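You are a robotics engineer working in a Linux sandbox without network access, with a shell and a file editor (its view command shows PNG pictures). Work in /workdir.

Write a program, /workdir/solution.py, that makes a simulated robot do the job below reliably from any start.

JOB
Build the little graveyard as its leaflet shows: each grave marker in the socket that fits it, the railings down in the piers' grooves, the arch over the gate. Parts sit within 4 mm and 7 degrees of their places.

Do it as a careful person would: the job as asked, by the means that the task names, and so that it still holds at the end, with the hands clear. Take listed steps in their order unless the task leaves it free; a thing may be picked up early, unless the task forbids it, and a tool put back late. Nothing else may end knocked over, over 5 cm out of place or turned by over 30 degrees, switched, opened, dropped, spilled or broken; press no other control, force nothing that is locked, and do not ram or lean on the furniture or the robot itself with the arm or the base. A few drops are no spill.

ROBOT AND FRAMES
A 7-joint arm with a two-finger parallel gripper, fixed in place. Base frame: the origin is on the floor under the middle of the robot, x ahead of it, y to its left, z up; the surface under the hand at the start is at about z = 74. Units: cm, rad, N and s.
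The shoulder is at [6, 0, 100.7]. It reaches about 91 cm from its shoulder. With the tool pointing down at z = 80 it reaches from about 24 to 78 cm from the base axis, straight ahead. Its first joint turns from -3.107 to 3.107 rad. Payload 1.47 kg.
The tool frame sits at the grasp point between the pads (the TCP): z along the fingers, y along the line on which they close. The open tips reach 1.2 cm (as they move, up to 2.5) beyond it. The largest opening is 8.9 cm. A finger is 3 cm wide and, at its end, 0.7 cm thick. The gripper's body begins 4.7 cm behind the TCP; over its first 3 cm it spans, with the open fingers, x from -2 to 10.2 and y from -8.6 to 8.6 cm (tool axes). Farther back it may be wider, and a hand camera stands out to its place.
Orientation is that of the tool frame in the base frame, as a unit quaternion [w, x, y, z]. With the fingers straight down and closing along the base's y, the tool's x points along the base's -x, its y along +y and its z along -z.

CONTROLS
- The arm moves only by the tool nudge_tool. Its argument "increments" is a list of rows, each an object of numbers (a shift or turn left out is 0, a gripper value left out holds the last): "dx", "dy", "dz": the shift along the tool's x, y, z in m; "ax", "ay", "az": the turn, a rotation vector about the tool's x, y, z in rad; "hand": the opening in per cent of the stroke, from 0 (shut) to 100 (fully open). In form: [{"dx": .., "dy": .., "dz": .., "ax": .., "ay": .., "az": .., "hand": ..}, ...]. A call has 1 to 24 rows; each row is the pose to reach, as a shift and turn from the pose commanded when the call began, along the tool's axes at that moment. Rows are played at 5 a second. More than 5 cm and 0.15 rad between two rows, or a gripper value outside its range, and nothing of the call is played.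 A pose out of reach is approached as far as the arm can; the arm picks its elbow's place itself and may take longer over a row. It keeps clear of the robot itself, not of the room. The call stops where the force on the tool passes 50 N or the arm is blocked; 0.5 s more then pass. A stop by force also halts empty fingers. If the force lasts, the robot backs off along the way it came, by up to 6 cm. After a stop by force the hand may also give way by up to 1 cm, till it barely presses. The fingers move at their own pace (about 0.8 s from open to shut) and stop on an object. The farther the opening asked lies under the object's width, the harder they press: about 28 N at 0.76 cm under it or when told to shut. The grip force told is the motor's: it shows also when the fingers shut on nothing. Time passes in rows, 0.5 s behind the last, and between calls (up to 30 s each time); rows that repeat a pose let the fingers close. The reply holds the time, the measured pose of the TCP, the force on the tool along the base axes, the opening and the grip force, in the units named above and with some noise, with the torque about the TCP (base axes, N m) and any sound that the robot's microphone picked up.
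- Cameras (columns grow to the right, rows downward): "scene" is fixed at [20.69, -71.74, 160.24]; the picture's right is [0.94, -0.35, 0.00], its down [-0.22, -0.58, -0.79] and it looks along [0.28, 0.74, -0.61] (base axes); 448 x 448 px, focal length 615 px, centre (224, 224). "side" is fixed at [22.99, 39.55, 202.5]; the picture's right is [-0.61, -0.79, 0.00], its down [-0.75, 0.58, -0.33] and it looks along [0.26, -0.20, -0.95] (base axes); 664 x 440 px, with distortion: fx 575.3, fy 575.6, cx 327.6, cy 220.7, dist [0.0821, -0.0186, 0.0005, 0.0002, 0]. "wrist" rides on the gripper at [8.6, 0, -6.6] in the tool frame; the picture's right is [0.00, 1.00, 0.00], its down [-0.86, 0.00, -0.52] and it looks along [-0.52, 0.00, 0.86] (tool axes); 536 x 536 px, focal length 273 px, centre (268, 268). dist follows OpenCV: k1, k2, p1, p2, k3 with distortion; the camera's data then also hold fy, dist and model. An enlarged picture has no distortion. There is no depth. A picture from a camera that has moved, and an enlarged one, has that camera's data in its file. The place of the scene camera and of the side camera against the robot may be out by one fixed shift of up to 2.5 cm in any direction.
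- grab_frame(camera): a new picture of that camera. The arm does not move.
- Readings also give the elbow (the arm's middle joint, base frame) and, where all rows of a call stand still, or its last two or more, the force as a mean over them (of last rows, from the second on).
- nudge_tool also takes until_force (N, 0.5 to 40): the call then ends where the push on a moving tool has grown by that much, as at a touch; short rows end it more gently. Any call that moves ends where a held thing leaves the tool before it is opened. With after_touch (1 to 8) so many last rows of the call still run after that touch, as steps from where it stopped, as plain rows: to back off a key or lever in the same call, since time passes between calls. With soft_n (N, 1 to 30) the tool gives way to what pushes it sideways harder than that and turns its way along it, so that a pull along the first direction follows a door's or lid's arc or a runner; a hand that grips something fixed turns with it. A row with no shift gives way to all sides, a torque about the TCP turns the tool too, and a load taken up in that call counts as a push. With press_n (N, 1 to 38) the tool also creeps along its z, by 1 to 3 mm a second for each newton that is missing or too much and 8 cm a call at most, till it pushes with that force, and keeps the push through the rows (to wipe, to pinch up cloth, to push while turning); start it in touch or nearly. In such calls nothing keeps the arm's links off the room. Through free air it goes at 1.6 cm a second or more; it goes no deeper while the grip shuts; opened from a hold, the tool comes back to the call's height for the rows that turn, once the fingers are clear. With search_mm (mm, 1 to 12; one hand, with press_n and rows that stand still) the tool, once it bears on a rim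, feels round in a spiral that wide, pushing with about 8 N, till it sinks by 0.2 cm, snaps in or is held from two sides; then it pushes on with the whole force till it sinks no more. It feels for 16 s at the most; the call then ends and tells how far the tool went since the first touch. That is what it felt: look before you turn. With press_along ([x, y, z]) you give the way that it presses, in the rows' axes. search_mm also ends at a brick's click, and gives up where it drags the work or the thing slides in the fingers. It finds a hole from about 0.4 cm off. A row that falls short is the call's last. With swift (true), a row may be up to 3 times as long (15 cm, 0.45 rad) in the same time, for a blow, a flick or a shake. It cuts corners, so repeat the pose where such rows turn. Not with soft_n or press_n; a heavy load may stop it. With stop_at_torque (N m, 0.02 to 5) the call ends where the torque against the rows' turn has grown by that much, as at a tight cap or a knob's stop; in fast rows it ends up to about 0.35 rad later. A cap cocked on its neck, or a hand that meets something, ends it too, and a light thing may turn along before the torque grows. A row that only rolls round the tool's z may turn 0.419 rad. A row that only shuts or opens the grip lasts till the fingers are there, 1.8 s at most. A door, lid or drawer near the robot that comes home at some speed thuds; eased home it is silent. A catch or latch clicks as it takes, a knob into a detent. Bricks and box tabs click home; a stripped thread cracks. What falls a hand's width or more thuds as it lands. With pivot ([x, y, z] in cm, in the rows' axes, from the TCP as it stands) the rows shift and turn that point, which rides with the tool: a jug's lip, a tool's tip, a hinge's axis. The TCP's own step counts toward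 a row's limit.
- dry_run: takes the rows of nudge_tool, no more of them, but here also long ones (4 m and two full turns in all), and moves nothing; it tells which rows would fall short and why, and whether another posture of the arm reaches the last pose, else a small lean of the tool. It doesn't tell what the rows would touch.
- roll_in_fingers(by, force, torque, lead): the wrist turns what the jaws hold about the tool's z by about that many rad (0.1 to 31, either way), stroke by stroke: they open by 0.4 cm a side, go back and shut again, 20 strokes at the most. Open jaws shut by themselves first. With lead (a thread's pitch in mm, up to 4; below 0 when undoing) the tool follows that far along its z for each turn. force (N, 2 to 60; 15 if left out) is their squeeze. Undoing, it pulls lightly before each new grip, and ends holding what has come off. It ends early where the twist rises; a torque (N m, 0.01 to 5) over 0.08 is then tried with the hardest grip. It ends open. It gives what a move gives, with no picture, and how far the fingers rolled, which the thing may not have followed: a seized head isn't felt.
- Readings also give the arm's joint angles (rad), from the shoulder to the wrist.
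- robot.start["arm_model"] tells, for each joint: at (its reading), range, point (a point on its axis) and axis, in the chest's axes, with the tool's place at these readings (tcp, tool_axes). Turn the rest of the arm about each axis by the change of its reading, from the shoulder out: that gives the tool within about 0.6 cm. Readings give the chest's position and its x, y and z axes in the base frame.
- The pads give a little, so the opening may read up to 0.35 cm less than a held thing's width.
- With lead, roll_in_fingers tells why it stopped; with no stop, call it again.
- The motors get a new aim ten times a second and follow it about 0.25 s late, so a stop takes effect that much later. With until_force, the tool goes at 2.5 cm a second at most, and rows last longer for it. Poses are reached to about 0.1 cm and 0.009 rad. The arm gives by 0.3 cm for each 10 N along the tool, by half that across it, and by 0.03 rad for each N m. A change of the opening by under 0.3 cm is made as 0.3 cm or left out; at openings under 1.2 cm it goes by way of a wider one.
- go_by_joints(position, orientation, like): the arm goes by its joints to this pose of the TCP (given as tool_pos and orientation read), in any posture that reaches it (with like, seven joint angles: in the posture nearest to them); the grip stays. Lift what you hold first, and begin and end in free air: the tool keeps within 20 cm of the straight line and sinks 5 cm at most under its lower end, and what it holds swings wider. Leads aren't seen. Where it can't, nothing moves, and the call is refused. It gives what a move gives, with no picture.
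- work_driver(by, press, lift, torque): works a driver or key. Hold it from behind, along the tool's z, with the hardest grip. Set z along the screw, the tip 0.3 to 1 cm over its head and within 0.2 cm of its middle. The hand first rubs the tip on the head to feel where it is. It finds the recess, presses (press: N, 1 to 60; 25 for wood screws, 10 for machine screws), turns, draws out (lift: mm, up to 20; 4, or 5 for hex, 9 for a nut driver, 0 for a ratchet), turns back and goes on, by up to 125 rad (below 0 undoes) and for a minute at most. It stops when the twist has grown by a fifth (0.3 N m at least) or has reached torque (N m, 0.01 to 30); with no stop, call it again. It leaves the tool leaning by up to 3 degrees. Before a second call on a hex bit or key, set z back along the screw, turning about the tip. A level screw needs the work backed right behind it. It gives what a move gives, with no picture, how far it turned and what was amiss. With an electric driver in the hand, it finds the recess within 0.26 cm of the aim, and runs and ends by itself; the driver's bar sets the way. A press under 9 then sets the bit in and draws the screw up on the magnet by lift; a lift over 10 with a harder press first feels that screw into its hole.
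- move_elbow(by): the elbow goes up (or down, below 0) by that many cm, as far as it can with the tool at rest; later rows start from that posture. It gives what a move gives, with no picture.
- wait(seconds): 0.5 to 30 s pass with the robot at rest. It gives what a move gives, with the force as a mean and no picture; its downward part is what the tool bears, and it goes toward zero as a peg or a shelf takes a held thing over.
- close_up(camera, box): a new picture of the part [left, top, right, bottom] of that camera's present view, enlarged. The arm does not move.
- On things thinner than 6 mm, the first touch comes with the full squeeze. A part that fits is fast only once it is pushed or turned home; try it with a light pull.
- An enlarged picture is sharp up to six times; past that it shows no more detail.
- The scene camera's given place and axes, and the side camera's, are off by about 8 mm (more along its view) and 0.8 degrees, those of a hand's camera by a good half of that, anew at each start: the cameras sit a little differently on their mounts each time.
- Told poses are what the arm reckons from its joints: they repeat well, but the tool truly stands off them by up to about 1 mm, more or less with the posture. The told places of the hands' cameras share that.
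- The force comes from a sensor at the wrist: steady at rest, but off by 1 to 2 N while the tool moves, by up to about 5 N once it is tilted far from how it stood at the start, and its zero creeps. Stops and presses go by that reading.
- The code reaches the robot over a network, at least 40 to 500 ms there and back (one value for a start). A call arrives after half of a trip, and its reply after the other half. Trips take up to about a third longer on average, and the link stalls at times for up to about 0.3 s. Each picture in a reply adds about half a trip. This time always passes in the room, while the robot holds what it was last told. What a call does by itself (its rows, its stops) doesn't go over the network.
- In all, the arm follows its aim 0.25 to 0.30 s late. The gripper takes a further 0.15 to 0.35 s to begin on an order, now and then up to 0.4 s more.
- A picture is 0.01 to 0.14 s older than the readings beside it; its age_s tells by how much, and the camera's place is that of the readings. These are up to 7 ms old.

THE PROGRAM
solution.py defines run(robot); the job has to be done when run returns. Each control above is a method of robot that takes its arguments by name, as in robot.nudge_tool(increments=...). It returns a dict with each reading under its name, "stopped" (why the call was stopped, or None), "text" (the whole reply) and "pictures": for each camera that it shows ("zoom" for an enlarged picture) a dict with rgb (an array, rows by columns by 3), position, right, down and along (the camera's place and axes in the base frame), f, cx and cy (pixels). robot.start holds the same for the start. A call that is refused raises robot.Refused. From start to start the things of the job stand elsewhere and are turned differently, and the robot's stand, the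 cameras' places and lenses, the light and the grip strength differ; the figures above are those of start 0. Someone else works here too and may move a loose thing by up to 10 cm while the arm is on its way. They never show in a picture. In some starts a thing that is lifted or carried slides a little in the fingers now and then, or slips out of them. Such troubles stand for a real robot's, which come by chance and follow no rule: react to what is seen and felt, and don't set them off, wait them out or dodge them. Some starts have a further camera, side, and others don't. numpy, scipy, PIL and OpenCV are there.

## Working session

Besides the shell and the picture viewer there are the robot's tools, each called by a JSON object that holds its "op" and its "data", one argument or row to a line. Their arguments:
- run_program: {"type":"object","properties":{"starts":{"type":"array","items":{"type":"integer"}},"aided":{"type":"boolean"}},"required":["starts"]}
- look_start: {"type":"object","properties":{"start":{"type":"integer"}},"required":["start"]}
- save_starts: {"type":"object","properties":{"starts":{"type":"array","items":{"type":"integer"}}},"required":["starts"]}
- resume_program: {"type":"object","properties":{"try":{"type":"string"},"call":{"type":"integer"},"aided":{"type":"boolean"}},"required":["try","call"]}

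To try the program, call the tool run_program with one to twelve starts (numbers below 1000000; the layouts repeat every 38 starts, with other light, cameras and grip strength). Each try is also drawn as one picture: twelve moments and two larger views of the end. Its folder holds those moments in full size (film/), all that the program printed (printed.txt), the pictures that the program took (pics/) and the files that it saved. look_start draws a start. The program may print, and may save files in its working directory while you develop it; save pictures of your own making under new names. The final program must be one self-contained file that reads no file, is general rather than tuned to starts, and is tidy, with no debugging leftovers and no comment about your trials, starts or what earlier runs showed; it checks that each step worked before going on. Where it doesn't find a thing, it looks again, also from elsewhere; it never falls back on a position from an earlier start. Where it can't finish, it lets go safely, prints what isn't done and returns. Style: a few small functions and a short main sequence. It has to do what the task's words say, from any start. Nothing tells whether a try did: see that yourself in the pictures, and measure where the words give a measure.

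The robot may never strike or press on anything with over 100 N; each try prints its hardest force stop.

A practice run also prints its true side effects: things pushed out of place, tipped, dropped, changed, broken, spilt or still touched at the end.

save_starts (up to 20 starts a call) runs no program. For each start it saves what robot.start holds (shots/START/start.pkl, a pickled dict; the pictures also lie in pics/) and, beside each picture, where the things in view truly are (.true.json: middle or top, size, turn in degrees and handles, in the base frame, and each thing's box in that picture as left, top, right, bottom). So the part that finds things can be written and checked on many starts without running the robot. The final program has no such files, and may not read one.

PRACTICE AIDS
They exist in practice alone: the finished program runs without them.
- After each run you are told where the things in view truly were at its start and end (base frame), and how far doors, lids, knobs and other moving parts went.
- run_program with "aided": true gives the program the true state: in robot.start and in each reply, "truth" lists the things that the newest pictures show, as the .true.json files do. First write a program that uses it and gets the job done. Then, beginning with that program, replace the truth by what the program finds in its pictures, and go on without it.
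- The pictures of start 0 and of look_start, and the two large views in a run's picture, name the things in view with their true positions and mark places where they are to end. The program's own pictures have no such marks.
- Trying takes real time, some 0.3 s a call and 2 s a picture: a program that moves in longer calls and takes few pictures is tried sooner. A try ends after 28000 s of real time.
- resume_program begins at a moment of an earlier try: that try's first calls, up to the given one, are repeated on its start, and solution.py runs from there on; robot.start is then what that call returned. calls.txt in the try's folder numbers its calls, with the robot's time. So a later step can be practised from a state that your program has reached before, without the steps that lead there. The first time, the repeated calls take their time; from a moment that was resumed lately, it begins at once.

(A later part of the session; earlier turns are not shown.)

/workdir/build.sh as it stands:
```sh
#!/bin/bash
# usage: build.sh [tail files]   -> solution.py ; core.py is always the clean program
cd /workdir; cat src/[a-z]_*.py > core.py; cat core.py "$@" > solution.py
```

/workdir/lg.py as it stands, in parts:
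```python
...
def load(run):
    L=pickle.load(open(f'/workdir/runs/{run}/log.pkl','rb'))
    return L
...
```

```bash
cd /workdir; cat src/h_work.py; cat dev_log.py dev_drop2.py dev_drop3.py; cat t41.py t40.py
```

```text
# ---------------------------------------------------------------- the work

ROUNDS, MOVES = 14, 25
PECKS = (0, 0, 0.08, -0.08, 0.16, -0.16, 0.25, -0.25)


def confirm(arm, scene, part, slack):
    """Measures a resting part in a new picture; it may be off by slack."""
    pictures, spread = [arm.look(part.corners, 1 + slack)], (0.3, 0.3, 0.02, 0.004, 0.004, 0.05)
    moves = grid(x=(slack, slack / 8), y=(slack, slack / 8), c=(slack / 4, slack / 16))
    if lay(part, pictures, scene.things(part), pose(part.centre), [grid(), moves], spread, 0.04) < 0.5:
        raise Trouble(f"the {part.kind.name} is not where it was")


def deepen(arm, plan):
    """Sinks the fingertips as far as the top under them allows once they have closed."""
    advance = (tip_reach(plan.opening) - tip_reach(plan.width)) * arm.pose[2, 2]
    before = arm.pose
    arm.feel(raised(arm.aimed, -0.25 - advance), force=3, step=0.05)
    arm.move(raised(arm.pose, advance + 0.04))
    plan.hold = plan.hold @ inv(before) @ arm.pose


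def pick(arm, scene, part, plan):
    """Takes the part and lifts it; the grasp counts as a miss till the fingers hold it."""
    scene.misses.append(part.pose @ plan.approach)
    arm.travel(way_out(scene, part.pose @ plan.approach)[-1], opening=plan.opening)
    confirm(arm, scene, part, 0.4)
    way = way_out(scene, part.pose @ plan.approach)
    arm.move(way[-1])
    arm.feel(*way[::-1])
    if norm((arm.pose - way[0])[:3, 3]) > 0.5:
        raise Trouble(f"the fingers met something at the {part.kind.name}")
    confirm(arm, scene, part, 0.2)
    arm.move(part.pose @ plan.approach)
    if plan.depth < 0.5:
        deepen(arm, plan)
    arm.grip(0)
    if not plan.fits(arm.opening):
        arm.grip(plan.opening)
        raise Trouble(f"the {part.kind.name} was not gripped")
    scene.misses.pop()
    part.pose = arm.pose @ inv(plan.hold)
    arm.move(*way_out(scene, arm.aimed, part))


def sight(arm, scene, part, plan):
    """Measures how the part sits in the fingers, where it may have slid and turned; returns the picture."""
    part.pose = arm.pose @ inv(plan.hold)
    picture = arm.look(part.corners, 1.5)
    pads = arm.pose @ pose((tip_reach(plan.width) - plan.depth) * UP, (0, np.arctan2(*-arm.pose[2, [0, 2]]), 0))
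    searches = [grid(), raised(grid(z=(1, 0.05), b=(0.2, 0.015)), 0.5)]
    if plan.depth < 0.5 or plan.lean:
        searches.append(grid(x=(0.4, 0.1), z=(0.4, 0.1), b=(0.3, 0.02)))
    if lay(part, [picture], scene.things(part), pads, searches, (0.03, 0.04, 0.1, 0.006, 0.01, 0.01), 0.06) < 0.4:
        raise Trouble(f"the {part.kind.name} does not show in the fingers")
    plan.hold = inv(part.pose) @ picture.tool
    return picture


def aim(scene, part, plan, picture):
    """The part's goal as it shows in the picture, free of the arm's own error."""
    site = scene.fixed()[:2] + [replace(other) for other in scene.parts if other is not part and scene.built(other)]
    fit(site, [picture], [part, *site], plan.goal, (0.1, 0.1, 0.01, 1e-4, 1e-4, 5e-4), 0.15)
    return site[0].pose @ inv(scene.ground.pose) @ plan.goal


def lower(arm, plan, goal, height, force, step):
    """Lowers the held part till it is that high over goal or is stopped; returns how high it then is."""
    arm.feel(raised(goal, height) @ plan.hold, force=force, step=step)
    if not plan.fits(arm.opening):
        raise Trouble("the part left the fingers")
    return (arm.pose @ inv(plan.hold) - goal)[2, 3]


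def enter(arm, scene, part, plan, entry, goal):
    """Leads the part into the guide that it meets at that height; returns its goal as last seen."""
    force = 12 if plan.width > 0.8 and plan.depth > 0.5 else 6
    for peck in PECKS:
        lower(arm, plan, goal, entry + 0.4, 5, 0.5)
        if entry == plan.entries[0] or part.kind is RAILING:
            goal = aim(scene, part, plan, sight(arm, scene, part, plan))
        shifted = pose(peck * unit(arm.pose[:3, 0] * (1, 1, 0))) @ goal
        lower(arm, plan, shifted, entry + 0.3, 5, 0.1)
        if lower(arm, plan, shifted, entry - 0.9, force, 0.1) < entry - 0.5:
            return shifted
    raise Trouble(f"the {part.kind.name} does not go in")


def put(arm, scene, part, plan):
    arm.travel(way_out(scene, plan.goal @ plan.hold, Thing(part.shape, plan.goal))[-1])
    if not plan.rough:
        sight(arm, scene, part, plan)
    goal, force = plan.goal, 10 if plan.entries and plan.depth > 0.5 else 4
    for entry in plan.entries:
        goal = enter(arm, scene, part, plan, entry, goal)
    if min(plan.entries, default=np.inf) > 2:
        lower(arm, plan, goal, 0.5, force, 0.3)
    lower(arm, plan, goal, -0.7, force, 0.1)
    arm.grip(plan.width + 1.0)
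    part.pose = plan.goal
    arm.move(*way_out(scene, arm.aimed))


def check_seat(arm, scene, part):
    goal, pictures, spread = part.pose, [arm.look(part.corners, 2)], (0.05, 0.05, 0.03, 0.01, 0.01, 0.02)
    beside = grid(x=(0.2, 0.05), y=(0.2, 0.05))
    above = raised(grid(x=(0.1, 0.05), y=(0.1, 0.05), z=(0.55, 0.05)), 1.25)
    if lay(part, pictures, scene.things(part), goal, [beside, above], spread, 0.04) < 0.45 or not part.sits_at(goal, 0.35):
        raise Trouble(f"the {part.kind.name} does not sit in its place")
    part.pose = goal


def check_station(arm, scene, part):
    scene.parts.remove(part)
    examine(arm, scene, [part.kind], part.centre)
    if scene.lacks(part.kind):
        raise Trouble(f"the {part.kind.name} is not where it was put")


def build(arm, scene):
    """Builds in the parts as they are due; one that cannot go straight in is first put where it is handier."""
    for _ in range(MOVES):
        if due(scene):
            part, plan = next_move(scene)
            pick(arm, scene, part, plan)
            put(arm, scene, part, plan)
            check = check_seat if scene.built(part) else check_station
            check(arm, scene, part)


def let_go(arm, scene):
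    """Sets down on the mat whatever the fingers hold, and brings the open hand up."""
    if arm.shut and arm.opening > 0.15:
        spot = max((scene.at(x, MAT_Y, TABLE_TOP)[:3, 3] for x in MAT_XS),
                   key=lambda spot: min([12] + [norm(part.centre - spot) for part in scene.parts]))
        low = upright(*spot, bearing(spot) - bearing(arm.pose[:3, 3])) @ pose(-arm.pose[:3, 3]) @ arm.pose
        low = raised(low, spot[2] + 0.2 - hand_at(low, arm.opening).bottom)
        arm.travel(within_reach(raised(low, 21)))
        arm.feel(raised(low, 15), low, force=4, step=0.3)
    arm.grip(min(STROKE, arm.opening + 1))
    arm.nudge(way_out(scene, arm.pose), 3.5)


def run(robot):
    arm = Arm(robot)
    scene = find_ground(arm)
    if not scene:
        print("Not done: the graveyard's ground was not found, so nothing is built.")
        return
    for _ in range(ROUNDS):
        with attempt(robot):
            let_go(arm, scene)
            scene = survey(arm, scene)
            if not due(scene):
                return
            build(arm, scene)
    with attempt(robot):
        let_go(arm, scene)
    print("Not done:", ", ".join(kind.name for kind in KINDS if scene.free(scene.places(kind))))


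import os, pickle, time, inspect, builtins
np.set_printoptions(suppress=True,linewidth=200)
_N=[0]; _fit=fit; _LOG=[]; _TR=[None]; _OUT=open('log.txt','w'); _T0=time.time()
_NAMES={'grave cross':CROSS,'pointed obelisk':OBELISK,'round headstone':HEADSTONE,'tall gate pier':TALL_PIER,'short corner pier':SHORT_PIER,'fence railing':RAILING,'graveyard gate':GATE,'gate arch':ARCH}
def say(*a): builtins.print(*a,file=_OUT,flush=True)
_SAID=[]
def print(*a): say('PRINT',*a); _SAID.append(' '.join(map(str,a))[:110])
def _true(part):
    T=[t for t in (_TR[0] or []) if _NAMES.get(t['name']) is part.kind]
    if not T: return ''
    t=min(T,key=lambda t:norm(np.array(t['centre'])-part.centre))
    return f"| true-est {(np.array(t['centre'])-part.centre).round(2)} tilt {t.get('tilt')} est {np.degrees(np.arccos(np.clip(part.pose[2,2],-1,1))):.1f} yaw {(t['yaw']-np.degrees(np.arctan2(part.pose[1,0],part.pose[0,0]))+30)%60-30:.0f}"
def fit(things,pictures,others,frame,spread,*a,**k):
    who=inspect.stack()[1].function
    if who=='lay': who=inspect.stack()[2].function
    before=things[0].pose.copy()
    r=_fit(things,pictures,others,frame,spread,*a,**k)
    d=inv(frame)@things[0].pose@inv(before)@frame
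    name=things[0].kind.name if isinstance(things[0],Part) else 'site'
    if who!='measure': say(f'   fit p{len(_LOG)-1} {who} {name} share {r:.2f} d {d[:3,3].round(2)} {np.degrees(turn_of(d)).round(1)} at {things[0].pose[:3,3].round(2)}',_true(things[0]) if name!='site' and who!='measure' else '')
    if who!='measure': _LOG[-1].setdefault('fits',[]).append((who,name,before,things[0].pose.copy(),r,[(o.kind.name,o.pose) for o in others if isinstance(o,Part)]))
    return r
_pinit=Picture.__init__
def _pi(self,data,arm):
    _pinit(self,data,arm)
    _LOG.append(dict(tool=arm.pose,opening=arm.opening,mount=arm.mount,who=[f.function for f in inspect.stack()[2:6]],t=arm.t,truth=_TR[0],data={k:(cv2.imencode('.png',v)[1] if k=='rgb' else v) for k,v in data.items()}))
Picture.__init__=_pi
_nudge=Arm.nudge
def _nu(self,goals,step,opening=None,rest=0,**o):
    r=_nudge(self,goals,step,opening,rest,**o)
    e=(self.pose-goals[-1])[:3,3]
    say(f'  t{self.t:.0f} c{_N[0]} {inspect.stack()[2].function} op {opening} uf {o.get("until_force")} -> {self.pose[:3,3].round(2)} err {e.round(2)} rot {np.degrees(norm(turn_of(inv(self.pose)@goals[-1]))):.1f} F {self.force.round(1)} w {self.opening:.2f} q3567 {np.array(self.joints)[[2,4,5,6]].round(1)}','TOUCH' if r and 'as much as was asked' in r else r or '',self.snd)
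    return r
Arm.nudge=_nu
_read=Arm.read
def _re(self,reply):
    self.t=reply.get('t',0); self.snd=reply.get('heard','')
    return _read(self,reply)
Arm.read=_re
_sight=sight
def sight(arm,scene,part,plan):
    h=plan.hold.copy()
    try: return _sight(arm,scene,part,plan)
    finally:
        d=inv(h)@plan.hold
        say('   slide',(-d[:3,3]).round(2),np.degrees(-turn_of(d)).round(1),_true(part))
        if norm(d[:3,3])>.15: _SAID.append(f'slide {part.kind.name} {(-d[:3,3]).round(1)} {np.degrees(-turn_of(d)).round()}')
_lower=lower
def lower(arm,plan,goal,height,force,step):
    h=_lower(arm,plan,goal,height,force,step); say(f'   lower to {height:.2f} got {h:.2f}')
    if h>height+.4 and height>-.5: _SAID.append(f'rim{h:.1f}')
    return h
_pick=pick
def pick(arm,scene,part,plan):
    f=lambda t:f"lean {np.degrees(norm(lean_and_roll(t)[0])):.0f} roll {lean_and_roll(t)[1]:.1f} cam {t[2,0]:.1f}"
    tier='A' if any(norm((plan.goal-p)[:3,3])<.1 for p in scene.places(part.kind)) else 'B' if plan.goal[2,2]>.9 else 'D'
    tilt=np.degrees(np.arccos(np.clip(part.pose[2,2],-1,1)))
    say('==',part.kind.name,tier,part.centre.round(1),f'tilt {tilt:.0f} w',plan.width,'d',plan.depth,'tip',round(plan.lean,2),'pick',f(part.pose@plan.approach),'put',f(plan.goal@plan.hold),'goal',plan.goal[:3,3].round(1),'call',_N[0],f'[{time.time()-_T0:.0f}s]')
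    _SAID.append(part.kind.name[:3].upper()+(f'({tier} t{tilt:.0f} w{plan.width} d{plan.depth})' if tier!='A' or tilt>8 else ''))
    return _pick(arm,scene,part,plan)
_survey=survey
def survey(arm,scene):
    say('== survey call',_N[0],f'[{time.time()-_T0:.0f}s]')
    scene=_survey(arm,scene)
    for p in scene.parts: say('  FOUND',p.kind.name,p.centre.round(2),'up',p.pose[2,:3].round(2),'built' if scene.built(p) else '',_true(p))
    _SAID.append(f'S{len(scene.parts)}/{sum(map(scene.built,scene.parts))}')
    return scene
_recognise=recognise
def recognise(scene,pictures):
    _recognise(scene,pictures)
    _LOG[-1]['scene']=(scene.ground.pose,scene.grass,len(pictures),[(p.kind.name,p.pose) for p in scene.parts])
_sift=sift
def sift(scene,parts,pictures):
    p,v=_sift(scene,parts,pictures); say(f'   sift p{len(_LOG)-1} {inspect.stack()[1].function} {p.kind.name} {v:.2f} at {p.centre.round(1)}',_true(p)); return p,v
class _Robot:
    def __init__(s,r): s.r=r; s.start=r.start if 'wrist' in r.start.get('pictures',{}) else {**r.start,**r.grab_frame(camera='wrist')}; s.Refused=r.Refused
    def __getattr__(s,n):
        def f(**k):
            _N[0]+=1
            r=getattr(s.r,n)(**k)
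            if r.get('truth') and r.get('pictures'): _TR[0]=r['truth']
            return r
        return f
_run=run
def run(robot):
    try: _run(_Robot(robot))
    except Exception:
        import traceback; say(traceback.format_exc()); _SAID.append('CRASH '+traceback.format_exc()[-300:])
    pickle.dump(_LOG,open('log.pkl','wb')); builtins.print('; '.join(_SAID),f'[{time.time()-_T0:.0f}s]')


_put=put; _DR=[]
def put(arm,scene,part,plan):
    """practice only: let go of some parts on their way"""
    if not _DR:
        rng=np.random.default_rng(int(abs(scene.grass).sum()*1e6))
        _DR.extend([rng,[KINDS[i] for i in rng.choice(8,NDROP,replace=False,p=np.array(PDROP)/sum(PDROP))]])
    rng,todo=_DR
    if part.kind not in todo: return _put(arm,scene,part,plan)
    todo.remove(part.kind)
    top=way_out(scene, plan.goal @ plan.hold, Thing(part.shape, plan.goal))[-1]
    if rng.random()<.25:
        arm.move(pose((*rng.normal(0,.4,2),-rng.uniform(0,5)),(0,0,0))@arm.aimed@pose(turn=rng.normal(0,.05,3)))
    else:
        way=path(arm.aimed,top,3.5); n=rng.integers(len(way))
        poses=way[:n+4]; rows=arm.rows(poses)[:24]
        for r in rows[max(0,min(n,20)-1):]: r['hand']=float(min(100,100*(plan.width+1.5)/STROKE))
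        arm.read(arm.robot.nudge_tool(increments=rows)); arm.aimed=arm.pose
    arm.grip(plan.width+1.5)
    raise Trouble('DROP')
NDROP=2; PDROP=[1,1,1,1,1,3,2,1]


_put=put; _DR=[]
def put(arm,scene,part,plan):
    """practice only: let go of some parts low over the graveyard"""
    if not _DR:
        rng=np.random.default_rng(int(abs(scene.grass).sum()*1e6))
        _DR.extend([rng,[KINDS[i] for i in rng.choice(8,NDROP,replace=False,p=np.array(PDROP)/sum(PDROP))]])
    rng,todo=_DR
    if part.kind not in todo: return _put(arm,scene,part,plan)
    todo.remove(part.kind)
    top=way_out(scene, plan.goal @ plan.hold, Thing(part.shape, plan.goal))[-1]
    arm.travel(pose((rng.uniform(3,6),rng.uniform(-4,4),0))@top@pose(turn=rng.normal(0,.12,3)))
    arm.grip(plan.width+1.5)
    raise Trouble('DROP')
NDROP=2; PDROP=[0,0,0,0,1,2,2,3]
from t40 import *
rng=np.random.default_rng(int(sys.argv[1]))
def scene_for(k,g):
    sc=Scene(Thing(GROUND,g),None,[],[])
    step=[i for i,st in enumerate(STEPS) if k in st][0]
    for st in STEPS[:step]:
        for kk in st: sc.parts+=[Part(kk.shape,pl,kk) for pl in sc.places(kk)]
    if len(k.places)>1: sc.parts.append(Part(k.shape,sc.places(k)[rng.integers(2)],k))
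    return sc
for kn in sys.argv[2:]:
  k=K[kn]
  for lo,hi,z,N in (([-11,-4],[11,6],0,16),):
    n=0
    while n<N:
        g=upright(rng.choice([55.8,60.8]),rng.uniform(-18,17),77.1,-np.pi/2); sc=scene_for(k,g)
        post=upright(0,0,0,rng.uniform(0,6.3))@pose(turn=(np.pi/2+.075*(k is ARCH),0,0))
        xy=rng.uniform(lo,hi); c=apply(post,k.shape.centre)
        part=Part(k.shape,sc.at(xy[0]-c[0],xy[1]-c[1],z+.03-Thing(k.shape,post).bottom)@post,k)
        if min(part.gap(o) for o in sc.things())<0.02: continue
        sc.parts.append(part); t0=time.time(); n+=1
        print(kn,xy.round(),[x for x in play(sc)],f'{time.time()-t0:.0f}s',flush=True)
# whole planned sequences from the logged stuck scenes and from synthetic ones
from lg import *
import sys,time
K={k.name:k for k in KINDS}
def play(sc):
    out=[]
    for _ in range(MOVES):
        if not due(sc): return out+['done']
        try: part,plan=next_move(sc)
        except Trouble: return out+['STUCK']
        part.pose=plan.goal
        out.append(part.kind.name[:3]+('' if sc.built(part) else '>'+str((inv(sc.ground.pose)@plan.goal)[:2,3].round().astype(int))+('B' if plan.goal[2,2]>.9 else 'D')+f' w{plan.width} d{plan.depth}'))
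    return out+['LOOP']
if __name__=='__main__':
  for run in ('017_start45','017_start50'):
    L=load(run); g,grass,n,parts=[l for l in L if 'scene' in l][-1]['scene']
    sc=Scene(Thing(GROUND,g),grass,[Part(K[n].shape,p,K[n]) for n,p in parts],[])
    T={'017_start45':[(ARCH,None)],'017_start50':[(GATE,None),(ARCH,None)]}[run]
    for k,_ in T:
        ex=[l for l in L if 'examine' in l['who']]
        for j in range(len(ex)-4,-1,-4):
            arm=FArm(); arm.mount=ex[j]['mount']; P=[pic(l,arm) for l in ex[j:j+4]]
            t=[t for t in ex[j]['truth'] if t['name']=={ARCH:'gate arch',GATE:'graveyard gate'}[k]]
            if not t: continue
            spot=np.array(t[0]['centre']); f=colour_field(sc,k,P)
            p,s=sift(sc,likenesses(sift(sc,guesses(sc,k,f,spot),P)[0]),P)
            if s>.52: sc.parts.append(p); break
    print(run,len(sc.parts),play(sc),flush=True)
```

```bash
cd /workdir; cat src/d_picture.py src/g_find.py
```

```text
# ---------------------------------------------------------------- pictures

def camera_pose(data):
    axes = Rotation.from_matrix(np.c_[data["right"], data["down"], data["along"]])
    return pose(data["position"], axes.as_rotvec())


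def sample(image, pixels, how=cv2.INTER_LINEAR):
    """The image's values at rows by columns of pixel positions."""
    return cv2.remap(image, pixels.astype(np.float32), None, how)


def tints(rgb):
    """Purple against green, red against blue, and the brightness, all as logarithms."""
    red, green, blue = np.log(np.moveaxis(rgb, -1, 0) + 6)
    return np.stack([red + blue - 2 * green, red - blue, green], -1)


class Picture:
    """A picture of the wrist camera, taken where the arm now stands."""

    def __init__(self, data, arm):
        self.arm, self.tool, self.focal = arm, arm.pose, data["f"]
        self.middle = np.array([data["cx"], data["cy"]]) - 0.5
        self.hand = hand_at(self.tool, arm.opening)
        self.rgb = cv2.GaussianBlur(data["rgb"].astype(np.float32), (0, 0), 0.8)
        light = (cv2.GaussianBlur(self.rgb, (0, 0), 5) + 10) ** 0.6
        dx, dy = [cv2.Sobel(self.rgb, -1, i, 1 - i) / light for i in (1, 0)]
        self.slopes = np.dstack([(dx * dx - dy * dy).sum(2), 2 * (dx * dy).sum(2)])
        self.grain = np.sqrt(np.median(norm(self.slopes, axis=2)))
        self.tints, self.blurred = tints(self.rgb), {}

    @property
    def pose(self):
        return self.tool @ self.arm.mount

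    def project(self, points):
        local = apply(inv(self.pose), points)
        return local[..., :2] / np.maximum(local[..., 2:], 1e-3) * self.focal + self.middle

    def rays(self, pixels):
        return np.c_[(pixels - self.middle) / self.focal, np.ones(len(pixels))] @ self.pose[:3, :3].T

    def shows(self, points, others=()):
        """Tells which points lie in the picture and are hidden neither by the hand nor by others."""
        pixels = self.project(points)
        shown = ((pixels > 4) & (pixels < np.array(self.rgb.shape[1::-1]) - 5)).all(1)
        for thing in () if others is None else (self.hand, *others):
            shown[shown] = ~thing.hides(self.pose[:3, 3], points[shown])
        return shown

    def outline(self, thing, others=()):
        """The thing's edge points that show here, and the edges' directions in the picture."""
        shape = thing.shape
        shown = shape.outline(apply(inv(thing.pose), self.pose[:3, 3]))
        points, ahead = [apply(thing.pose, (shape.points + k * shape.along)[shown]) for k in (0, 0.01)]
        shown = self.shows(points, [other for other in others if other is not thing])
        return points[shown], unit(self.project(ahead[shown]) - self.project(points[shown]))

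    def edges(self, blur):
        """The edges' directions, of one strength and blurred by so many pixels."""
        if blur not in self.blurred:
            edges = self.slopes / (norm(self.slopes, axis=2, keepdims=True) + (4 * self.grain) ** 2)
            self.blurred[blur] = cv2.GaussianBlur(edges.astype(np.float32), (0, 0), blur)
        return self.blurred[blur]

    def match(self, thing, others, reach):
        """Looks for an edge within reach of each point of the thing's outline.

        Returns the points, the normals of the planes through the camera and the edges found,
        how clear those edges are and how much they count, and the size of a pixel at each point.
        """
        points, tangents = self.outline(thing, others)
        if not len(points):
            return points, points, *np.zeros((3, 0))
        pixel = (points - self.pose[:3, 3]) @ self.pose[:3, 2] / self.focal
        span = max(2.0, reach / pixel.mean())
        steps = np.arange(-int(span) - 1, int(span) + 1.1, 0.5)
        pixels, normals = self.project(points), tangents[:, ::-1] * (1, -1)
        slopes = sample(self.slopes, pixels[:, None] + steps[:, None] * normals[:, None], cv2.INTER_CUBIC)
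        strength = np.sqrt(np.maximum((slopes * doubled(normals)[:, None]).sum(2), 0))
        before, middle, after = strength[:, :-2], strength[:, 1:-1], strength[:, 2:]
        merit = np.sqrt(middle) * np.exp(-(steps[1:-1] / span) ** 2) * (middle >= np.maximum(before, after))
        best = np.arange(len(points)), merit.argmax(1)
        bend = np.minimum(before + after - 2 * middle, -1e-9)[best]
        offset = steps[1:-1][best[1]] + np.clip((before - after)[best] / bend / 4, -0.5, 0.5)
        found = pixels + offset[:, None] * normals
        clear = np.clip(middle[best] * (merit[best] > 0) / self.grain / 2 - 0.75, 0, 1)
        return points, unit(np.cross(self.rays(found), self.rays(found + tangents))), clear, rarity(tangents), pixel


def doubled(normals):
    """Directions at twice their angle, so that an edge and its reverse are the same."""
    x, y = normals[..., 0], normals[..., 1]
    return np.stack([x * x - y * y, 2 * x * y], -1)


def rarity(tangents):
    """Weights that give the few edges across a thing about as much say as the many along it."""
    bins = np.round(np.arctan2(*tangents.T) * 4 / np.pi).astype(int) % 4
    weights = 1 / (15 + np.bincount(bins)[bins])
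    return weights / weights.mean()


def lever_rows(frame, points, planes):
    """How the points' distances from their planes change as frame shifts and turns."""
    return np.c_[planes, np.cross(points - frame[:3, 3], planes)] @ np.kron(np.eye(2), frame[:3, :3])


def fit(things, pictures, others, frame, spread, reach):
    """Moves the things as one till their edges lie on those within reach in the pictures.

    spread tells how far they may shift along and turn about the axes of frame.
    Returns the share of their outline that was found.
    """
    relative = [inv(frame) @ thing.pose for thing in things]
    stiffness, change = np.diag(1 / np.square(spread)), np.zeros(6)
    for span in np.geomspace(reach, 0.05, 7):
        found = []
        for picture, thing in product(pictures, things):
            points, planes, clear, weights, pixel = picture.match(thing, others, span)
            misses = ((points - picture.pose[:3, 3]) * planes).sum(1)
            found.append((lever_rows(frame, points, planes), misses, clear * weights, pixel))
        rows, misses, clear, pixel = map(np.concatenate, zip(*found))
        noise, step = np.maximum(span / 3, 0.6 * pixel), np.zeros(6)
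        for _ in range(4):
            weighted = rows.T * clear / (noise ** 2 + (misses + rows @ step) ** 2) / 4
            step = -np.linalg.solve(weighted @ rows + stiffness, weighted @ misses + stiffness @ change)
        change += step
        for thing, place in zip(things, relative):
            thing.pose = frame @ pose(change[:3], change[3:]) @ place
    return (clear * (abs(misses + rows @ step) < np.maximum(0.04, pixel))).sum() / max(len(clear), 40)


def scan(thing, pictures, others, frame, moves, blur):
    """Gives the thing that one of the moves (poses in frame) which best lays its outline on edges."""
    moves = frame @ moves @ inv(frame)
    scores, count = np.zeros(len(moves)), 0
    for picture in pictures:
        points, tangents = picture.outline(thing, others)
        if len(points) < 10:
            continue
        every = 1 + len(points) // 120
        points, tangents = points[::every], tangents[::every]
        edges = picture.edges(max(1, round(2 * blur * picture.focal / norm(thing.centre - picture.pose[:3, 3]))) / 2)
        scores -= (sample(edges, picture.project(apply(moves, points))) * doubled(tangents)).sum(2) @ rarity(tangents)
        count += len(points)
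    thing.pose = moves[scores.argmax()] @ thing.pose
    return scores.max() / max(count, 60)


def lay(thing, pictures, others, frame, searches, spread, blur):
    """Fits the thing after each search, a set of moves; a later one has to show clearly better.

    Returns the share of the thing's outline that was found.
    """
    best, start = -1.0, thing.pose
    for moves in searches:
        guess = replace(thing, pose=start)
        scan(guess, pictures, others, frame, moves, blur)
        share = fit([guess], pictures, others, frame, spread, 2 * blur + 0.03)
        if share > best + 0.06:
            best, thing.pose = share, guess.pose
    return best


def grid(**spans):
    """All poses made of the given shifts x, y, z and turns a, b, c, each as a limit and a step."""
    axes = [np.arange(-round(spans[k][0] / spans[k][1]), round(spans[k][0] / spans[k][1]) + 1) * spans[k][1]
            if k in spans else [0.0] for k in "xyzabc"]
    moves = np.array(list(product(*axes)))
    return pose(moves[:, :3], moves[:, 3:])


def jitter(shape, size, count):
    """Random poses in a shape's frame that move it by about size; the first leaves it be."""
    moves = RANDOM.normal(0, size, (count, 6)) * (np.arange(count) > 0)[:, None]
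    levers = np.sqrt(shape.extent @ shape.extent - shape.extent ** 2)
    return pose(shape.centre) @ pose(moves[:, :3], 1.3 * moves[:, 3:] / levers) @ pose(-shape.centre)


# ---------------------------------------------------------------- finding the ground and the parts

GROUND_HEIGHT = 74 - TABLE_TOP
CORNER, CELL, CELLS = np.array([-42, -28, TABLE_TOP + 0.2]), 0.4, (210, 128, 26)
CALIBRATION = [(-17, 32, 1.6), (-17, 32, -1.6), (0, 24, -1.6, (0.3, 0, 0)), (0, 24, 0, (0, -0.3, 0)), (0, 32, 0),
               (0, 24, 1.6, (0.3, -0.2, 0)), (17, 32, 1.6), (17, 32, -1.6)]


def grass_patch(picture):
    """The largest patch of grass colour: its pose as the ground's, its two sides and its tints."""
    purple, warmth, _ = np.moveaxis(picture.tints, -1, 0)
    mask = ((purple + warmth < 0.04) & (purple - warmth < -0.5) & (warmth > 0.1)).astype(np.uint8)
    mask = cv2.morphologyEx(mask, cv2.MORPH_OPEN, np.ones((5, 5)))
    patches = cv2.findContours(mask, cv2.RETR_EXTERNAL, cv2.CHAIN_APPROX_SIMPLE)[0]
    if not patches:
        raise Trouble("no grass shows")
    rays, eye = picture.rays(max(patches, key=cv2.contourArea)[:, 0]), picture.pose[:3, 3]
    points = eye + rays * (GROUND_HEIGHT - eye[2]) / np.minimum(rays[:, 2:], -0.2)
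    middle, sides, angle = cv2.minAreaRect(points[:, :2].astype(np.float32))
    yaw = np.radians(angle + 90 * (sides[0] < sides[1]))
    return upright(*middle, GROUND_HEIGHT, yaw), sorted(sides), np.median(picture.tints[mask > 0], axis=0)


def spot_ground(arm, direction):
    """Looks for the ground in that direction from the robot; returns it and its tints."""
    target = np.array([56 * np.cos(direction), 56 * np.sin(direction), GROUND_HEIGHT])
    for distance in (44, 36):
        arm.travel(viewpoint(target, distance, 0), STROKE)
        picture = arm.look()
        place, sides, grass = grass_patch(picture)
        target = place[:3, 3]
    if not np.allclose(sides, (16, 26), rtol=0.2):
        raise Trouble("the ground does not show")
    ways = [Thing(GROUND, place @ upright(0, 0, 0, yaw)) for yaw in (0, np.pi)]
    moves = grid(x=(1, 0.1), y=(1, 0.1), z=(2, 0.5), c=(0.03, 0.015))
    return max(ways, key=lambda way: scan(way, [picture], [], place, moves, 0.1)), grass


def calibrate(arm, ground):
    """Measures the ground from all sides, and with it where the camera sits on the hand."""
    views, start, mount = [], ground.pose, arm.mount
    for x, *view in CALIBRATION:
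        arm.travel(viewpoint(apply(start, (x, 0, 0)), *view))
        picture, seen = arm.look(ground.corners), replace(ground)
        scan(seen, [picture], [], start, grid(x=(2.8, 0.2), y=(2.8, 0.2), z=(1.2, 0.4)), 0.15)
        if min(fit([seen], [picture], [], seen.pose, (1, 1, 1, 0.02, 0.02, 0.03), reach) for reach in (0.4, 0.15)) > 0.7:
            views.append((picture, picture.project(seen.corners)))

    def misses(change):
        ground.pose, arm.mount = start @ upright(*change[:4]), mount @ pose(change[4:7], change[7:])
        pixels = [picture.project(ground.corners) - corners for picture, corners in views]
        return np.r_[np.ravel(pixels), change[4:7] / 0.5, change[7:] / 0.01]

    if len(views) < 6 or misses(least_squares(misses, np.zeros(10), loss="soft_l1").x).std() > 3:
        arm.mount = mount
        raise Trouble("the ground could not be measured")


def find_ground(arm):
    """The scene, still without its parts; None if the ground shows nowhere."""
    for direction in (0, 0.5, -0.5, 1.1, -1.1, 0):
        with attempt(arm.robot):
            arm.unwind()
            ground, grass = spot_ground(arm, direction)
            calibrate(arm, ground)
            return Scene(ground, grass, [], [])


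def coloured(scene, kind, pictures, points, others):
    """For each point, the share of the pictures that show it in the kind's colour."""
    low, high = np.moveaxis(kind.colour, 2, 0)[:, :, None] + scene.grass
    votes, views = np.zeros((2, len(points)))
    for picture in pictures:
        shown = picture.shows(points, others)
        u, v = picture.project(points[shown]).round().astype(int).T
        votes[shown] += ((picture.tints[v, u] > low) & (picture.tints[v, u] < high)).all(2).any(0)
        views += shown
    return votes / np.maximum(views, 3.5)


def colour_field(scene, kind, pictures):
    """For each cell of the space over the table, how much it stands out in the kind's colour."""
    points = apply(scene.ground.pose, CORNER + CELL * np.indices(CELLS).reshape(3, -1).T)
    field = coloured(scene, kind, pictures, points, None)
    likely = field > 0.2
    chunks = np.array_split(points[likely], 1 + likely.sum() // 20000)
    field[likely] = np.concatenate([coloured(scene, kind, pictures, chunk, scene.things()) for chunk in chunks])
    field = field.reshape(CELLS)
    return np.maximum(0, field - ndimage.uniform_filter(field, (25, 25, 1)))


def spots(scene, field):
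    """The places where the field is densest."""
    peaks = ndimage.gaussian_filter(field ** 2, 2)
    peaks -= ndimage.gaussian_filter(peaks, (8, 8, 0))
    cells = np.argwhere(peaks == ndimage.maximum_filter(peaks, (13, 13, 51)))
    return apply(scene.ground.pose, CORNER + CELL * cells[np.argsort(-peaks[tuple(cells.T)])[:6]])


def guesses(scene, kind, field, spot):
    """Parts near spot that fill cells of their colour and leave those round them empty."""
    def flaw(places):
        cells = (apply(inv(scene.ground.pose) @ places, kind.shape.probes.reshape(-1, 3)) - CORNER) / CELL
        inside, outside = np.split(ndimage.map_coordinates(field, cells.T, order=1), 2)
        return outside.mean(0) - inside.mean(0)

    places = pose(RANDOM.normal(spot, 1.3, (10000, 3)), Rotation.random(10000, RANDOM).as_rotvec())
    places = places @ pose(-kind.shape.centre)
    places = places[np.argsort(flaw(places))[:80]]
    for size in (0.8, 0.5, 0.3, 0.2):
        places = np.array([moved[flaw(moved).argmin()] for moved in places[:, None] @ jitter(kind.shape, size, 100)])
    parts = []
    for place in places[np.argsort(flaw(places))]:
        if len(parts) < 24 and not any(part.sits_at(place, 0.8) for part in parts):
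            parts.append(Part(kind.shape, place, kind))
    return parts


def measure(scene, part, pictures, searches, spread):
    """Fits a part to the pictures; tells from 0 to 1 how well its outline and its colour show."""
    others = scene.things(part)
    share = lay(part, pictures, others, pose(part.centre), searches, spread, 0.09)
    inside, outside = [coloured(scene, part.kind, pictures, points, others).mean()
                       for points in apply(part.pose, part.shape.probes)]
    return share * min(1.0, (inside - outside) / 0.35)


def sift(scene, parts, pictures):
    """Lays the guessed parts on the pictures; returns the one that shows best, and how well it does."""
    for size, keep in ((0.4, 16), (0.25, 8), (0.12, 4)):
        moves = jitter(parts[0].shape, size, 800)
        parts = sorted(parts, key=lambda part: -scan(part, pictures, scene.things(), part.pose, moves, 0.6 * size))[:keep]
    scores = [measure(scene, part, pictures, [grid()], (0.2,) * 3 + (0.06,) * 3) for part in parts]
    return parts[np.argmax(scores)], max(scores)


def likenesses(part):
    """The part as it is, rolled onto its next side, and turned end over end."""
    centre = part.shape.centre
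    turns = [pose(turn=a * LENGTHWISE) @ pose(turn=c * UP) for a in (0, np.pi) for c in (0, np.pi / 2)]
    return [replace(part, pose=part.pose @ pose(centre + shift * UP) @ turn @ pose(-centre))
            for turn, shift in product(turns, (0, -0.8, 0.8))]


def examine(arm, scene, kinds, spot):
    """Looks closely at a spot from four sides; a part of those kinds that shows there joins the scene."""
    pictures = []
    for roll in np.array([2.1, 0.7, -0.7, -2.1]) * np.copysign(1, arm.joints[6]):
        arm.travel(viewpoint(spot, 30, roll))
        pictures.append(arm.look(spot[None], 7.5))
    field = colour_field(scene, kinds[0], pictures)
    rough = [sift(scene, guesses(scene, kind, field, spot), pictures)[0] for kind in kinds]
    part, score = max((sift(scene, likenesses(part), pictures) for part in rough), key=lambda found: found[1])
    if score > 0.52:
        scene.parts.append(part)


def search(arm, scene, kind, pictures):
    """Examines the spots at which the pictures hint at a part of that kind, while one is lacking."""
    field = colour_field(scene, kind, pictures)
    for spot in spots(scene, field):
        if not scene.lacks(kind):
            break
        part, score = sift(scene, guesses(scene, kind, field, spot), pictures)
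        if score > 0.25:
            alike = [other for other in KINDS if other.colour is kind.colour and scene.lacks(other)]
            examine(arm, scene, alike, part.centre)


def recognise(scene, pictures):
    """Adds to the scene the parts that stand in their places or holders."""
    searches, spread = [grid(), raised(grid(z=(0.7, 0.1)), 1.1)], (0.1, 0.1, 0.05, 0.02, 0.02, 0.03)
    for kind in KINDS:
        for place in scene.places(kind) + scene.holders(kind):
            part = Part(kind.shape, place, kind)
            if scene.lacks(kind) and all(norm(part.centre - other.centre) > 1.5 for other in scene.parts):
                if measure(scene, part, pictures, searches, spread) > 0.35:
                    scene.parts.append(part)


def overview(arm, scene, y, rolls):
    """Pictures of a strip of the table along the ground."""
    pictures = []
    for number, x in enumerate((-21, 0, 21)):
        for roll in rolls[::-1] if number % 2 else rolls:
            arm.travel(viewpoint(scene.at(x, y, BOARD_TOP)[:3, 3], 35, roll), STROKE)
            pictures.append(arm.look())
    return pictures


def survey(arm, scene):
    """The scene with all its parts found anew. Looks from more sides while one is lacking."""
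    scene, pictures = replace(scene, parts=[]), []
    for strip in ((3, (-1.5, 0, 1.5)), (-14, (-0.8, 0.8)), (14, (-2.2, 2.2))):
        pictures += overview(arm, scene, *strip)
        if fit([replace(scene.ground)], pictures, [], scene.ground.pose, (0.02,) * 3 + (0.001,) * 3, 0.2) < 0.35:
            print("the ground is not where it was")
            return find_ground(arm) or scene
        recognise(scene, pictures)
        for kind in filter(scene.lacks, KINDS):
            search(arm, scene, kind, pictures)
        if not any(map(scene.lacks, KINDS)):
            break
    return scene
```

```bash
cd /workdir; cp -r src src_bak4; ./build.sh; ls runs | tail -20; cat lg.py ed.py; grep -n "==\|PRINT" runs/018_start53/log.txt | tail -50
```

```text
015_start30
015_start31
016_start19
016_start32
016_start33
016_start34
016_start35
016_start36
017_start18
017_start36
017_start37
017_start41
017_start45
017_start50
018_start52
018_start53
018_start54
018_start55
018_start56
018_start57
import pickle,cv2,numpy as np
import core
from core import *
np.set_printoptions(suppress=True,linewidth=170)
class FArm:
    def __init__(s): s.mount=None
def load(run):
    L=pickle.load(open(f'/workdir/runs/{run}/log.pkl','rb'))
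    return L
def pic(l,arm=None):
    if arm is None: arm=FArm(); arm.mount=l['mount']
    arm.pose,arm.opening=l['tool'],l['opening']
    d=dict(l['data']); d['rgb']=cv2.imdecode(d['rgb'],1)
    p=Picture(d,arm); p.raw=d['rgb']; return p
def view(p,things=(),others=(),gamma=1.,k=2,r=1.):
    im=(255*(p.raw[...,::-1]/255.)**gamma).astype(np.uint8)
    im=cv2.resize(im,None,fx=k,fy=k,interpolation=cv2.INTER_CUBIC)
    for t in things:
        pts,_=p.outline(t,others)
        for u,v in (p.project(pts)+.5)*k-.5: cv2.circle(im,(int(u*16),int(v*16)),int(16*r),(0,0,255),-1,cv2.LINE_AA,4)
    return im
def sub(f,a,b):
    f='/workdir/src/'+[x for x in __import__('os').listdir('/workdir/src') if x.startswith(f)][0] if len(f)==1 else f
    s=open(f).read(); assert s.count(a)==1,(f,s.count(a),a); open(f,'w').write(s.replace(a,b))
186:== tall pier A [60.8 45.5 80.5] tilt 0 w 2.0 d 1.0 tip 0.0 pick lean 10 roll 0.7 cam 0.2 put lean 10 roll -1.1 cam 0.2 goal [50.5 20.6 77.3] call 156 [232s]
217:== tall pier A [60.2 -1.5 80.5] tilt 0 w 2.0 d 1.0 tip 0.0 pick lean 0 roll -1.6 cam 0.0 put lean 0 roll -1.3 cam 0.0 goal [50.5 13.4 77.3] call 176 [249s]
248:== short pier A [51.8 45.  79.2] tilt 0 w 2.0 d 1.0 tip 0.0 pick lean 0 roll 0.8 cam 0.0 put lean 0 roll -1.0 cam -0.0 goal [50.5 28.2 77.3] call 194 [265s]
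290:== short pier A [51.2 37.5 79.1] tilt 0 w 2.0 d 1.0 tip 0.0 pick lean 0 roll -0.9 cam 0.0 put lean 0 roll -1.4 cam 0.0 goal [50.4  5.8 77.3] call 219 [286s]
322:== railing A [69.3 38.5 77.8] tilt 0 w 0.5 d 1.0 tip 0.0 pick lean 20 roll -1.0 cam 0.3 put lean 20 roll -1.4 cam 0.3 goal [50.5  9.6 77.3] call 239 [305s]
335:PRINT DROP
338:== survey call 252 [317s]
377:== railing A [69.2 26.5 77.8] tilt 2 w 0.5 d 1.0 tip 0.0 pick lean 2 roll -1.2 cam 0.0 put lean 0 roll -1.1 cam 0.0 goal [50.5 24.4 77.3] call 292 [383s]
420:== railing A [54.9 -0.6 78.3] tilt 90 w 0.5 d 1.0 tip 0.0 pick lean 60 roll -1.9 cam 0.9 put lean 30 roll 1.8 cam -0.5 goal [50.5  9.6 77.3] call 316 [423s]
463:== gate A [69.2 15.5 78.9] tilt 0 w 0.5 d 1.0 tip 0.0 pick lean 0 roll -1.3 cam 0.0 put lean 0 roll -1.2 cam 0.0 goal [50.5 17.  77.3] call 342 [460s]
501:== arch A [73.7  0.8 78.2] tilt 0 w 1.4 d 1.0 tip 0.0 pick lean 0 roll 1.0 cam 0.0 put lean 0 roll -1.2 cam 0.0 goal [50.5 17.  85.8] call 366 [484s]
515:PRINT DROP
518:== survey call 382 [498s]
550:== arch D [53.  19.6 80.6] tilt 16 w 2.0 d 0.17 tip 0.0 pick lean 14 roll 0.4 cam -0.2 put lean 60 roll -1.1 cam 0.9 goal [37.7 17.  75.2] call 414 [573s]
584:== arch B [37.8 13.9 75. ] tilt 94 w 1.9 d 0.35 tip 0.0 pick lean 58 roll -0.2 cam 0.8 put lean 61 roll -0.7 cam -0.3 goal [37.7 17.  74.2] call 450 [610s]
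587:PRINT a move fell short
590:== survey call 455 [614s]
622:== arch B [37.8 13.9 75. ] tilt 94 w 1.9 d 0.35 tip 0.0 pick lean 57 roll -0.2 cam 0.8 put lean 62 roll -0.7 cam -0.3 goal [37.7 17.  74.2] call 488 [662s]
625:PRINT a move fell short
628:== survey call 493 [666s]
660:== arch B [37.8 13.9 75. ] tilt 95 w 1.9 d 0.35 tip 0.0 pick lean 57 roll -0.2 cam 0.8 put lean 62 roll -0.7 cam -0.3 goal [37.7 17.  74.2] call 525 [705s]
663:PRINT a move fell short
666:== survey call 530 [708s]
699:== arch B [37.8 13.9 75. ] tilt 94 w 1.9 d 0.35 tip 0.0 pick lean 57 roll -0.2 cam 0.8 put lean 62 roll -0.7 cam -0.3 goal [37.7 17.  74.2] call 565 [754s]
702:PRINT a move fell short
705:== survey call 570 [757s]
737:== arch B [37.8 13.9 75. ] tilt 94 w 1.9 d 0.35 tip 0.0 pick lean 57 roll -0.2 cam 0.8 put lean 62 roll -0.7 cam -0.3 goal [37.7 17.  74.2] call 603 [795s]
740:PRINT a move fell short
743:== survey call 608 [798s]
776:== arch B [37.8 13.9 75. ] tilt 94 w 1.9 d 0.35 tip 0.0 pick lean 58 roll -0.2 cam 0.8 put lean 61 roll -0.7 cam -0.3 goal [37.7 17.  74.2] call 642 [839s]
779:PRINT a move fell short
782:== survey call 647 [843s]
814:== arch B [37.8 13.9 75. ] tilt 95 w 1.9 d 0.35 tip 0.0 pick lean 58 roll -0.2 cam 0.8 put lean 61 roll -0.7 cam -0.3 goal [37.7 17.  74.2] call 680 [880s]
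817:PRINT a move fell short
820:== survey call 685 [884s]
853:== arch B [37.8 13.9 75. ] tilt 95 w 1.9 d 0.35 tip 0.0 pick lean 58 roll -0.2 cam 0.8 put lean 61 roll -0.7 cam -0.3 goal [37.7 17.  74.2] call 720 [921s]
856:PRINT a move fell short
859:== survey call 725 [925s]
892:== arch B [37.8 13.9 74.9] tilt 95 w 1.9 d 0.35 tip 0.0 pick lean 58 roll -0.2 cam 0.9 put lean 61 roll -0.7 cam -0.3 goal [37.7 17.  74.2] call 760 [964s]
895:PRINT a move fell short
898:== survey call 765 [967s]
930:== arch B [37.8 13.9 74.9] tilt 95 w 1.9 d 0.35 tip 0.0 pick lean 59 roll -0.2 cam 0.9 put lean 61 roll -0.7 cam -0.3 goal [37.7 17.  74.2] call 798 [1006s]
933:PRINT a move fell short
936:== survey call 803 [1010s]
969:== arch B [37.8 13.9 75. ] tilt 95 w 1.9 d 0.35 tip 0.0 pick lean 57 roll -0.2 cam 0.8 put lean 62 roll -0.7 cam -0.3 goal [37.7 17.  74.2] call 837 [1049s]
972:PRINT a move fell short
975:== survey call 842 [1054s]
1008:== arch B [37.8 13.9 75. ] tilt 95 w 1.9 d 0.35 tip 0.0 pick lean 57 roll -0.2 cam 0.8 put lean 62 roll -0.7 cam -0.3 goal [37.7 17.  74.2] call 876 [1095s]
1011:PRINT a move fell short
1014:PRINT Not done: arch
```

```bash
cd /workdir; cat t27.py; python3 -c "
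import pickle
s=pickle.load(open('shots/0/start.pkl','rb'))
import pprint; pprint.pprint(s['arm_model'])
"
```

```text
from lg import *
import time,sys
K={k.name:k for k in KINDS}
N={'grave cross':CROSS,'pointed obelisk':OBELISK,'round headstone':HEADSTONE,'tall gate pier':TALL_PIER,'short corner pier':SHORT_PIER,'fence railing':RAILING,'graveyard gate':GATE,'gate arch':ARCH}
D=pickle.load(open('v/drops.pkl','rb')); GT=pickle.load(open('v/gt.pkl','rb'))
def desc(sc,part,plan):
    pk=part.pose@plan.approach; pt=plan.goal@plan.hold
    f=lambda t:f"lean {np.degrees(norm(lean_and_roll(t)[0])):.0f} roll {lean_and_roll(t)[1]:.1f} cam {t[2,0]:.1f}"
    return f"w{plan.width} d{plan.depth} tip{np.degrees(plan.lean):.0f} pick {f(pk)} gap {room(sc,part,part.pose,pk,plan,0):.2f} put {f(pt)} gap {room(sc,part,plan.goal,pt,replace(plan,lean=0),0):.2f} at {(inv(sc.ground.pose)@plan.goal)[:3,3].round()}"
for (s,c),(name,ps) in GT.items():
    if sys.argv[1:] and s not in sys.argv[1:]: continue
    L=D['015_start'+s]; g,grass,n,parts=L[8]['scene']; sc=Scene(Thing(GROUND,g),grass,[],[]); k=K[name]
    # scene as it would be with this single drop: earlier kinds built, later ones where they started
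    step=[i for i,st in enumerate(STEPS) if k in st][0]
    part=Part(k.shape,ps,k); sc.parts=[part]
    T={tuple(t['centre']):t for l in L[:9] for t in l['truth'] if t['name'] in N}
    rest=[p for p in (Part(K[n].shape,p,K[n]) for n,p in parts) if p.kind is not k]
    for p in rest:
        if any(norm(p.centre-c)<.5 and N[t['name']] is p.kind for c,t in T.items()) and p.gap(part)>-.2: sc.parts.append(p)
    for st in STEPS[:step]:
        for kk in st:
            sc.parts=[p for p in sc.parts if p.kind is not kk]+[q for q in (Part(kk.shape,pl,kk) for pl in sc.places(kk)) if q.gap(part)>-.2]
    print(s,name,f'tilt {np.degrees(np.arccos(ps[2,2])):.0f}',apply(inv(g),part.centre).round(1),flush=True)
    for it in range(4):
        t0=time.time(); plan=None
        for i,(places,entries) in enumerate([(sc.free(sc.places(k)),k.entries),*stations(sc,k)]):
            if i and any(part.sits_at(pl,1.) for pl in places): break
            plan=best_plan(sc,part,sc.free(places),entries)
            if plan: break
        print('    ','ABD'[i] if plan else 'NONE',desc(sc,part,plan) if plan else '',f'{time.time()-t0:.0f}s',flush=True)
        if not plan or i==0: break
        part.pose=plan.goal
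{'at': [0.5777, 0.0281, 0.048, 1.91114, -0.00175, 1.20236, -2.51607],
 'axis': [[0.0, 0.0, 1.0],
          [-0.5461, 0.8377, 0.0],
          [0.0236, 0.0154, 0.9996],
          [-0.5857, 0.8105, 0.0014],
          [0.7558, 0.5468, -0.3602],
          [-0.5862, 0.8101, -0.0003],
          [0.0002, -0.0003, -1.0]],
 'point': [[6.0, 0.0, 0.0],
           [6.0, 0.0, 0.0],
           [6.69, 0.45, 29.29],
           [10.94, 3.52, 29.14],
           [39.1, 23.88, 24.03],
           [39.1, 23.88, 24.03],
           [45.26, 28.33, 14.33]],
 'range': [[-3.05433, 3.05433],
           [-2.02458, 2.05949],
           [-3.05433, 3.05433],
           [-0.05236, 3.15905],
           [-3.05433, 3.05433],
           [-1.65806, 3.10669],
           [-3.05433, 3.05433]],
 'slides': [False, False, False, False, False, False, False],
 'tcp': [45.26, 28.33, -0.65],
 'tool_axes': [[-1.0, -0.0009, -0.0002],
               [-0.0009, 1.0, -0.0003],
               [0.0002, -0.0003, -1.0]]}
```

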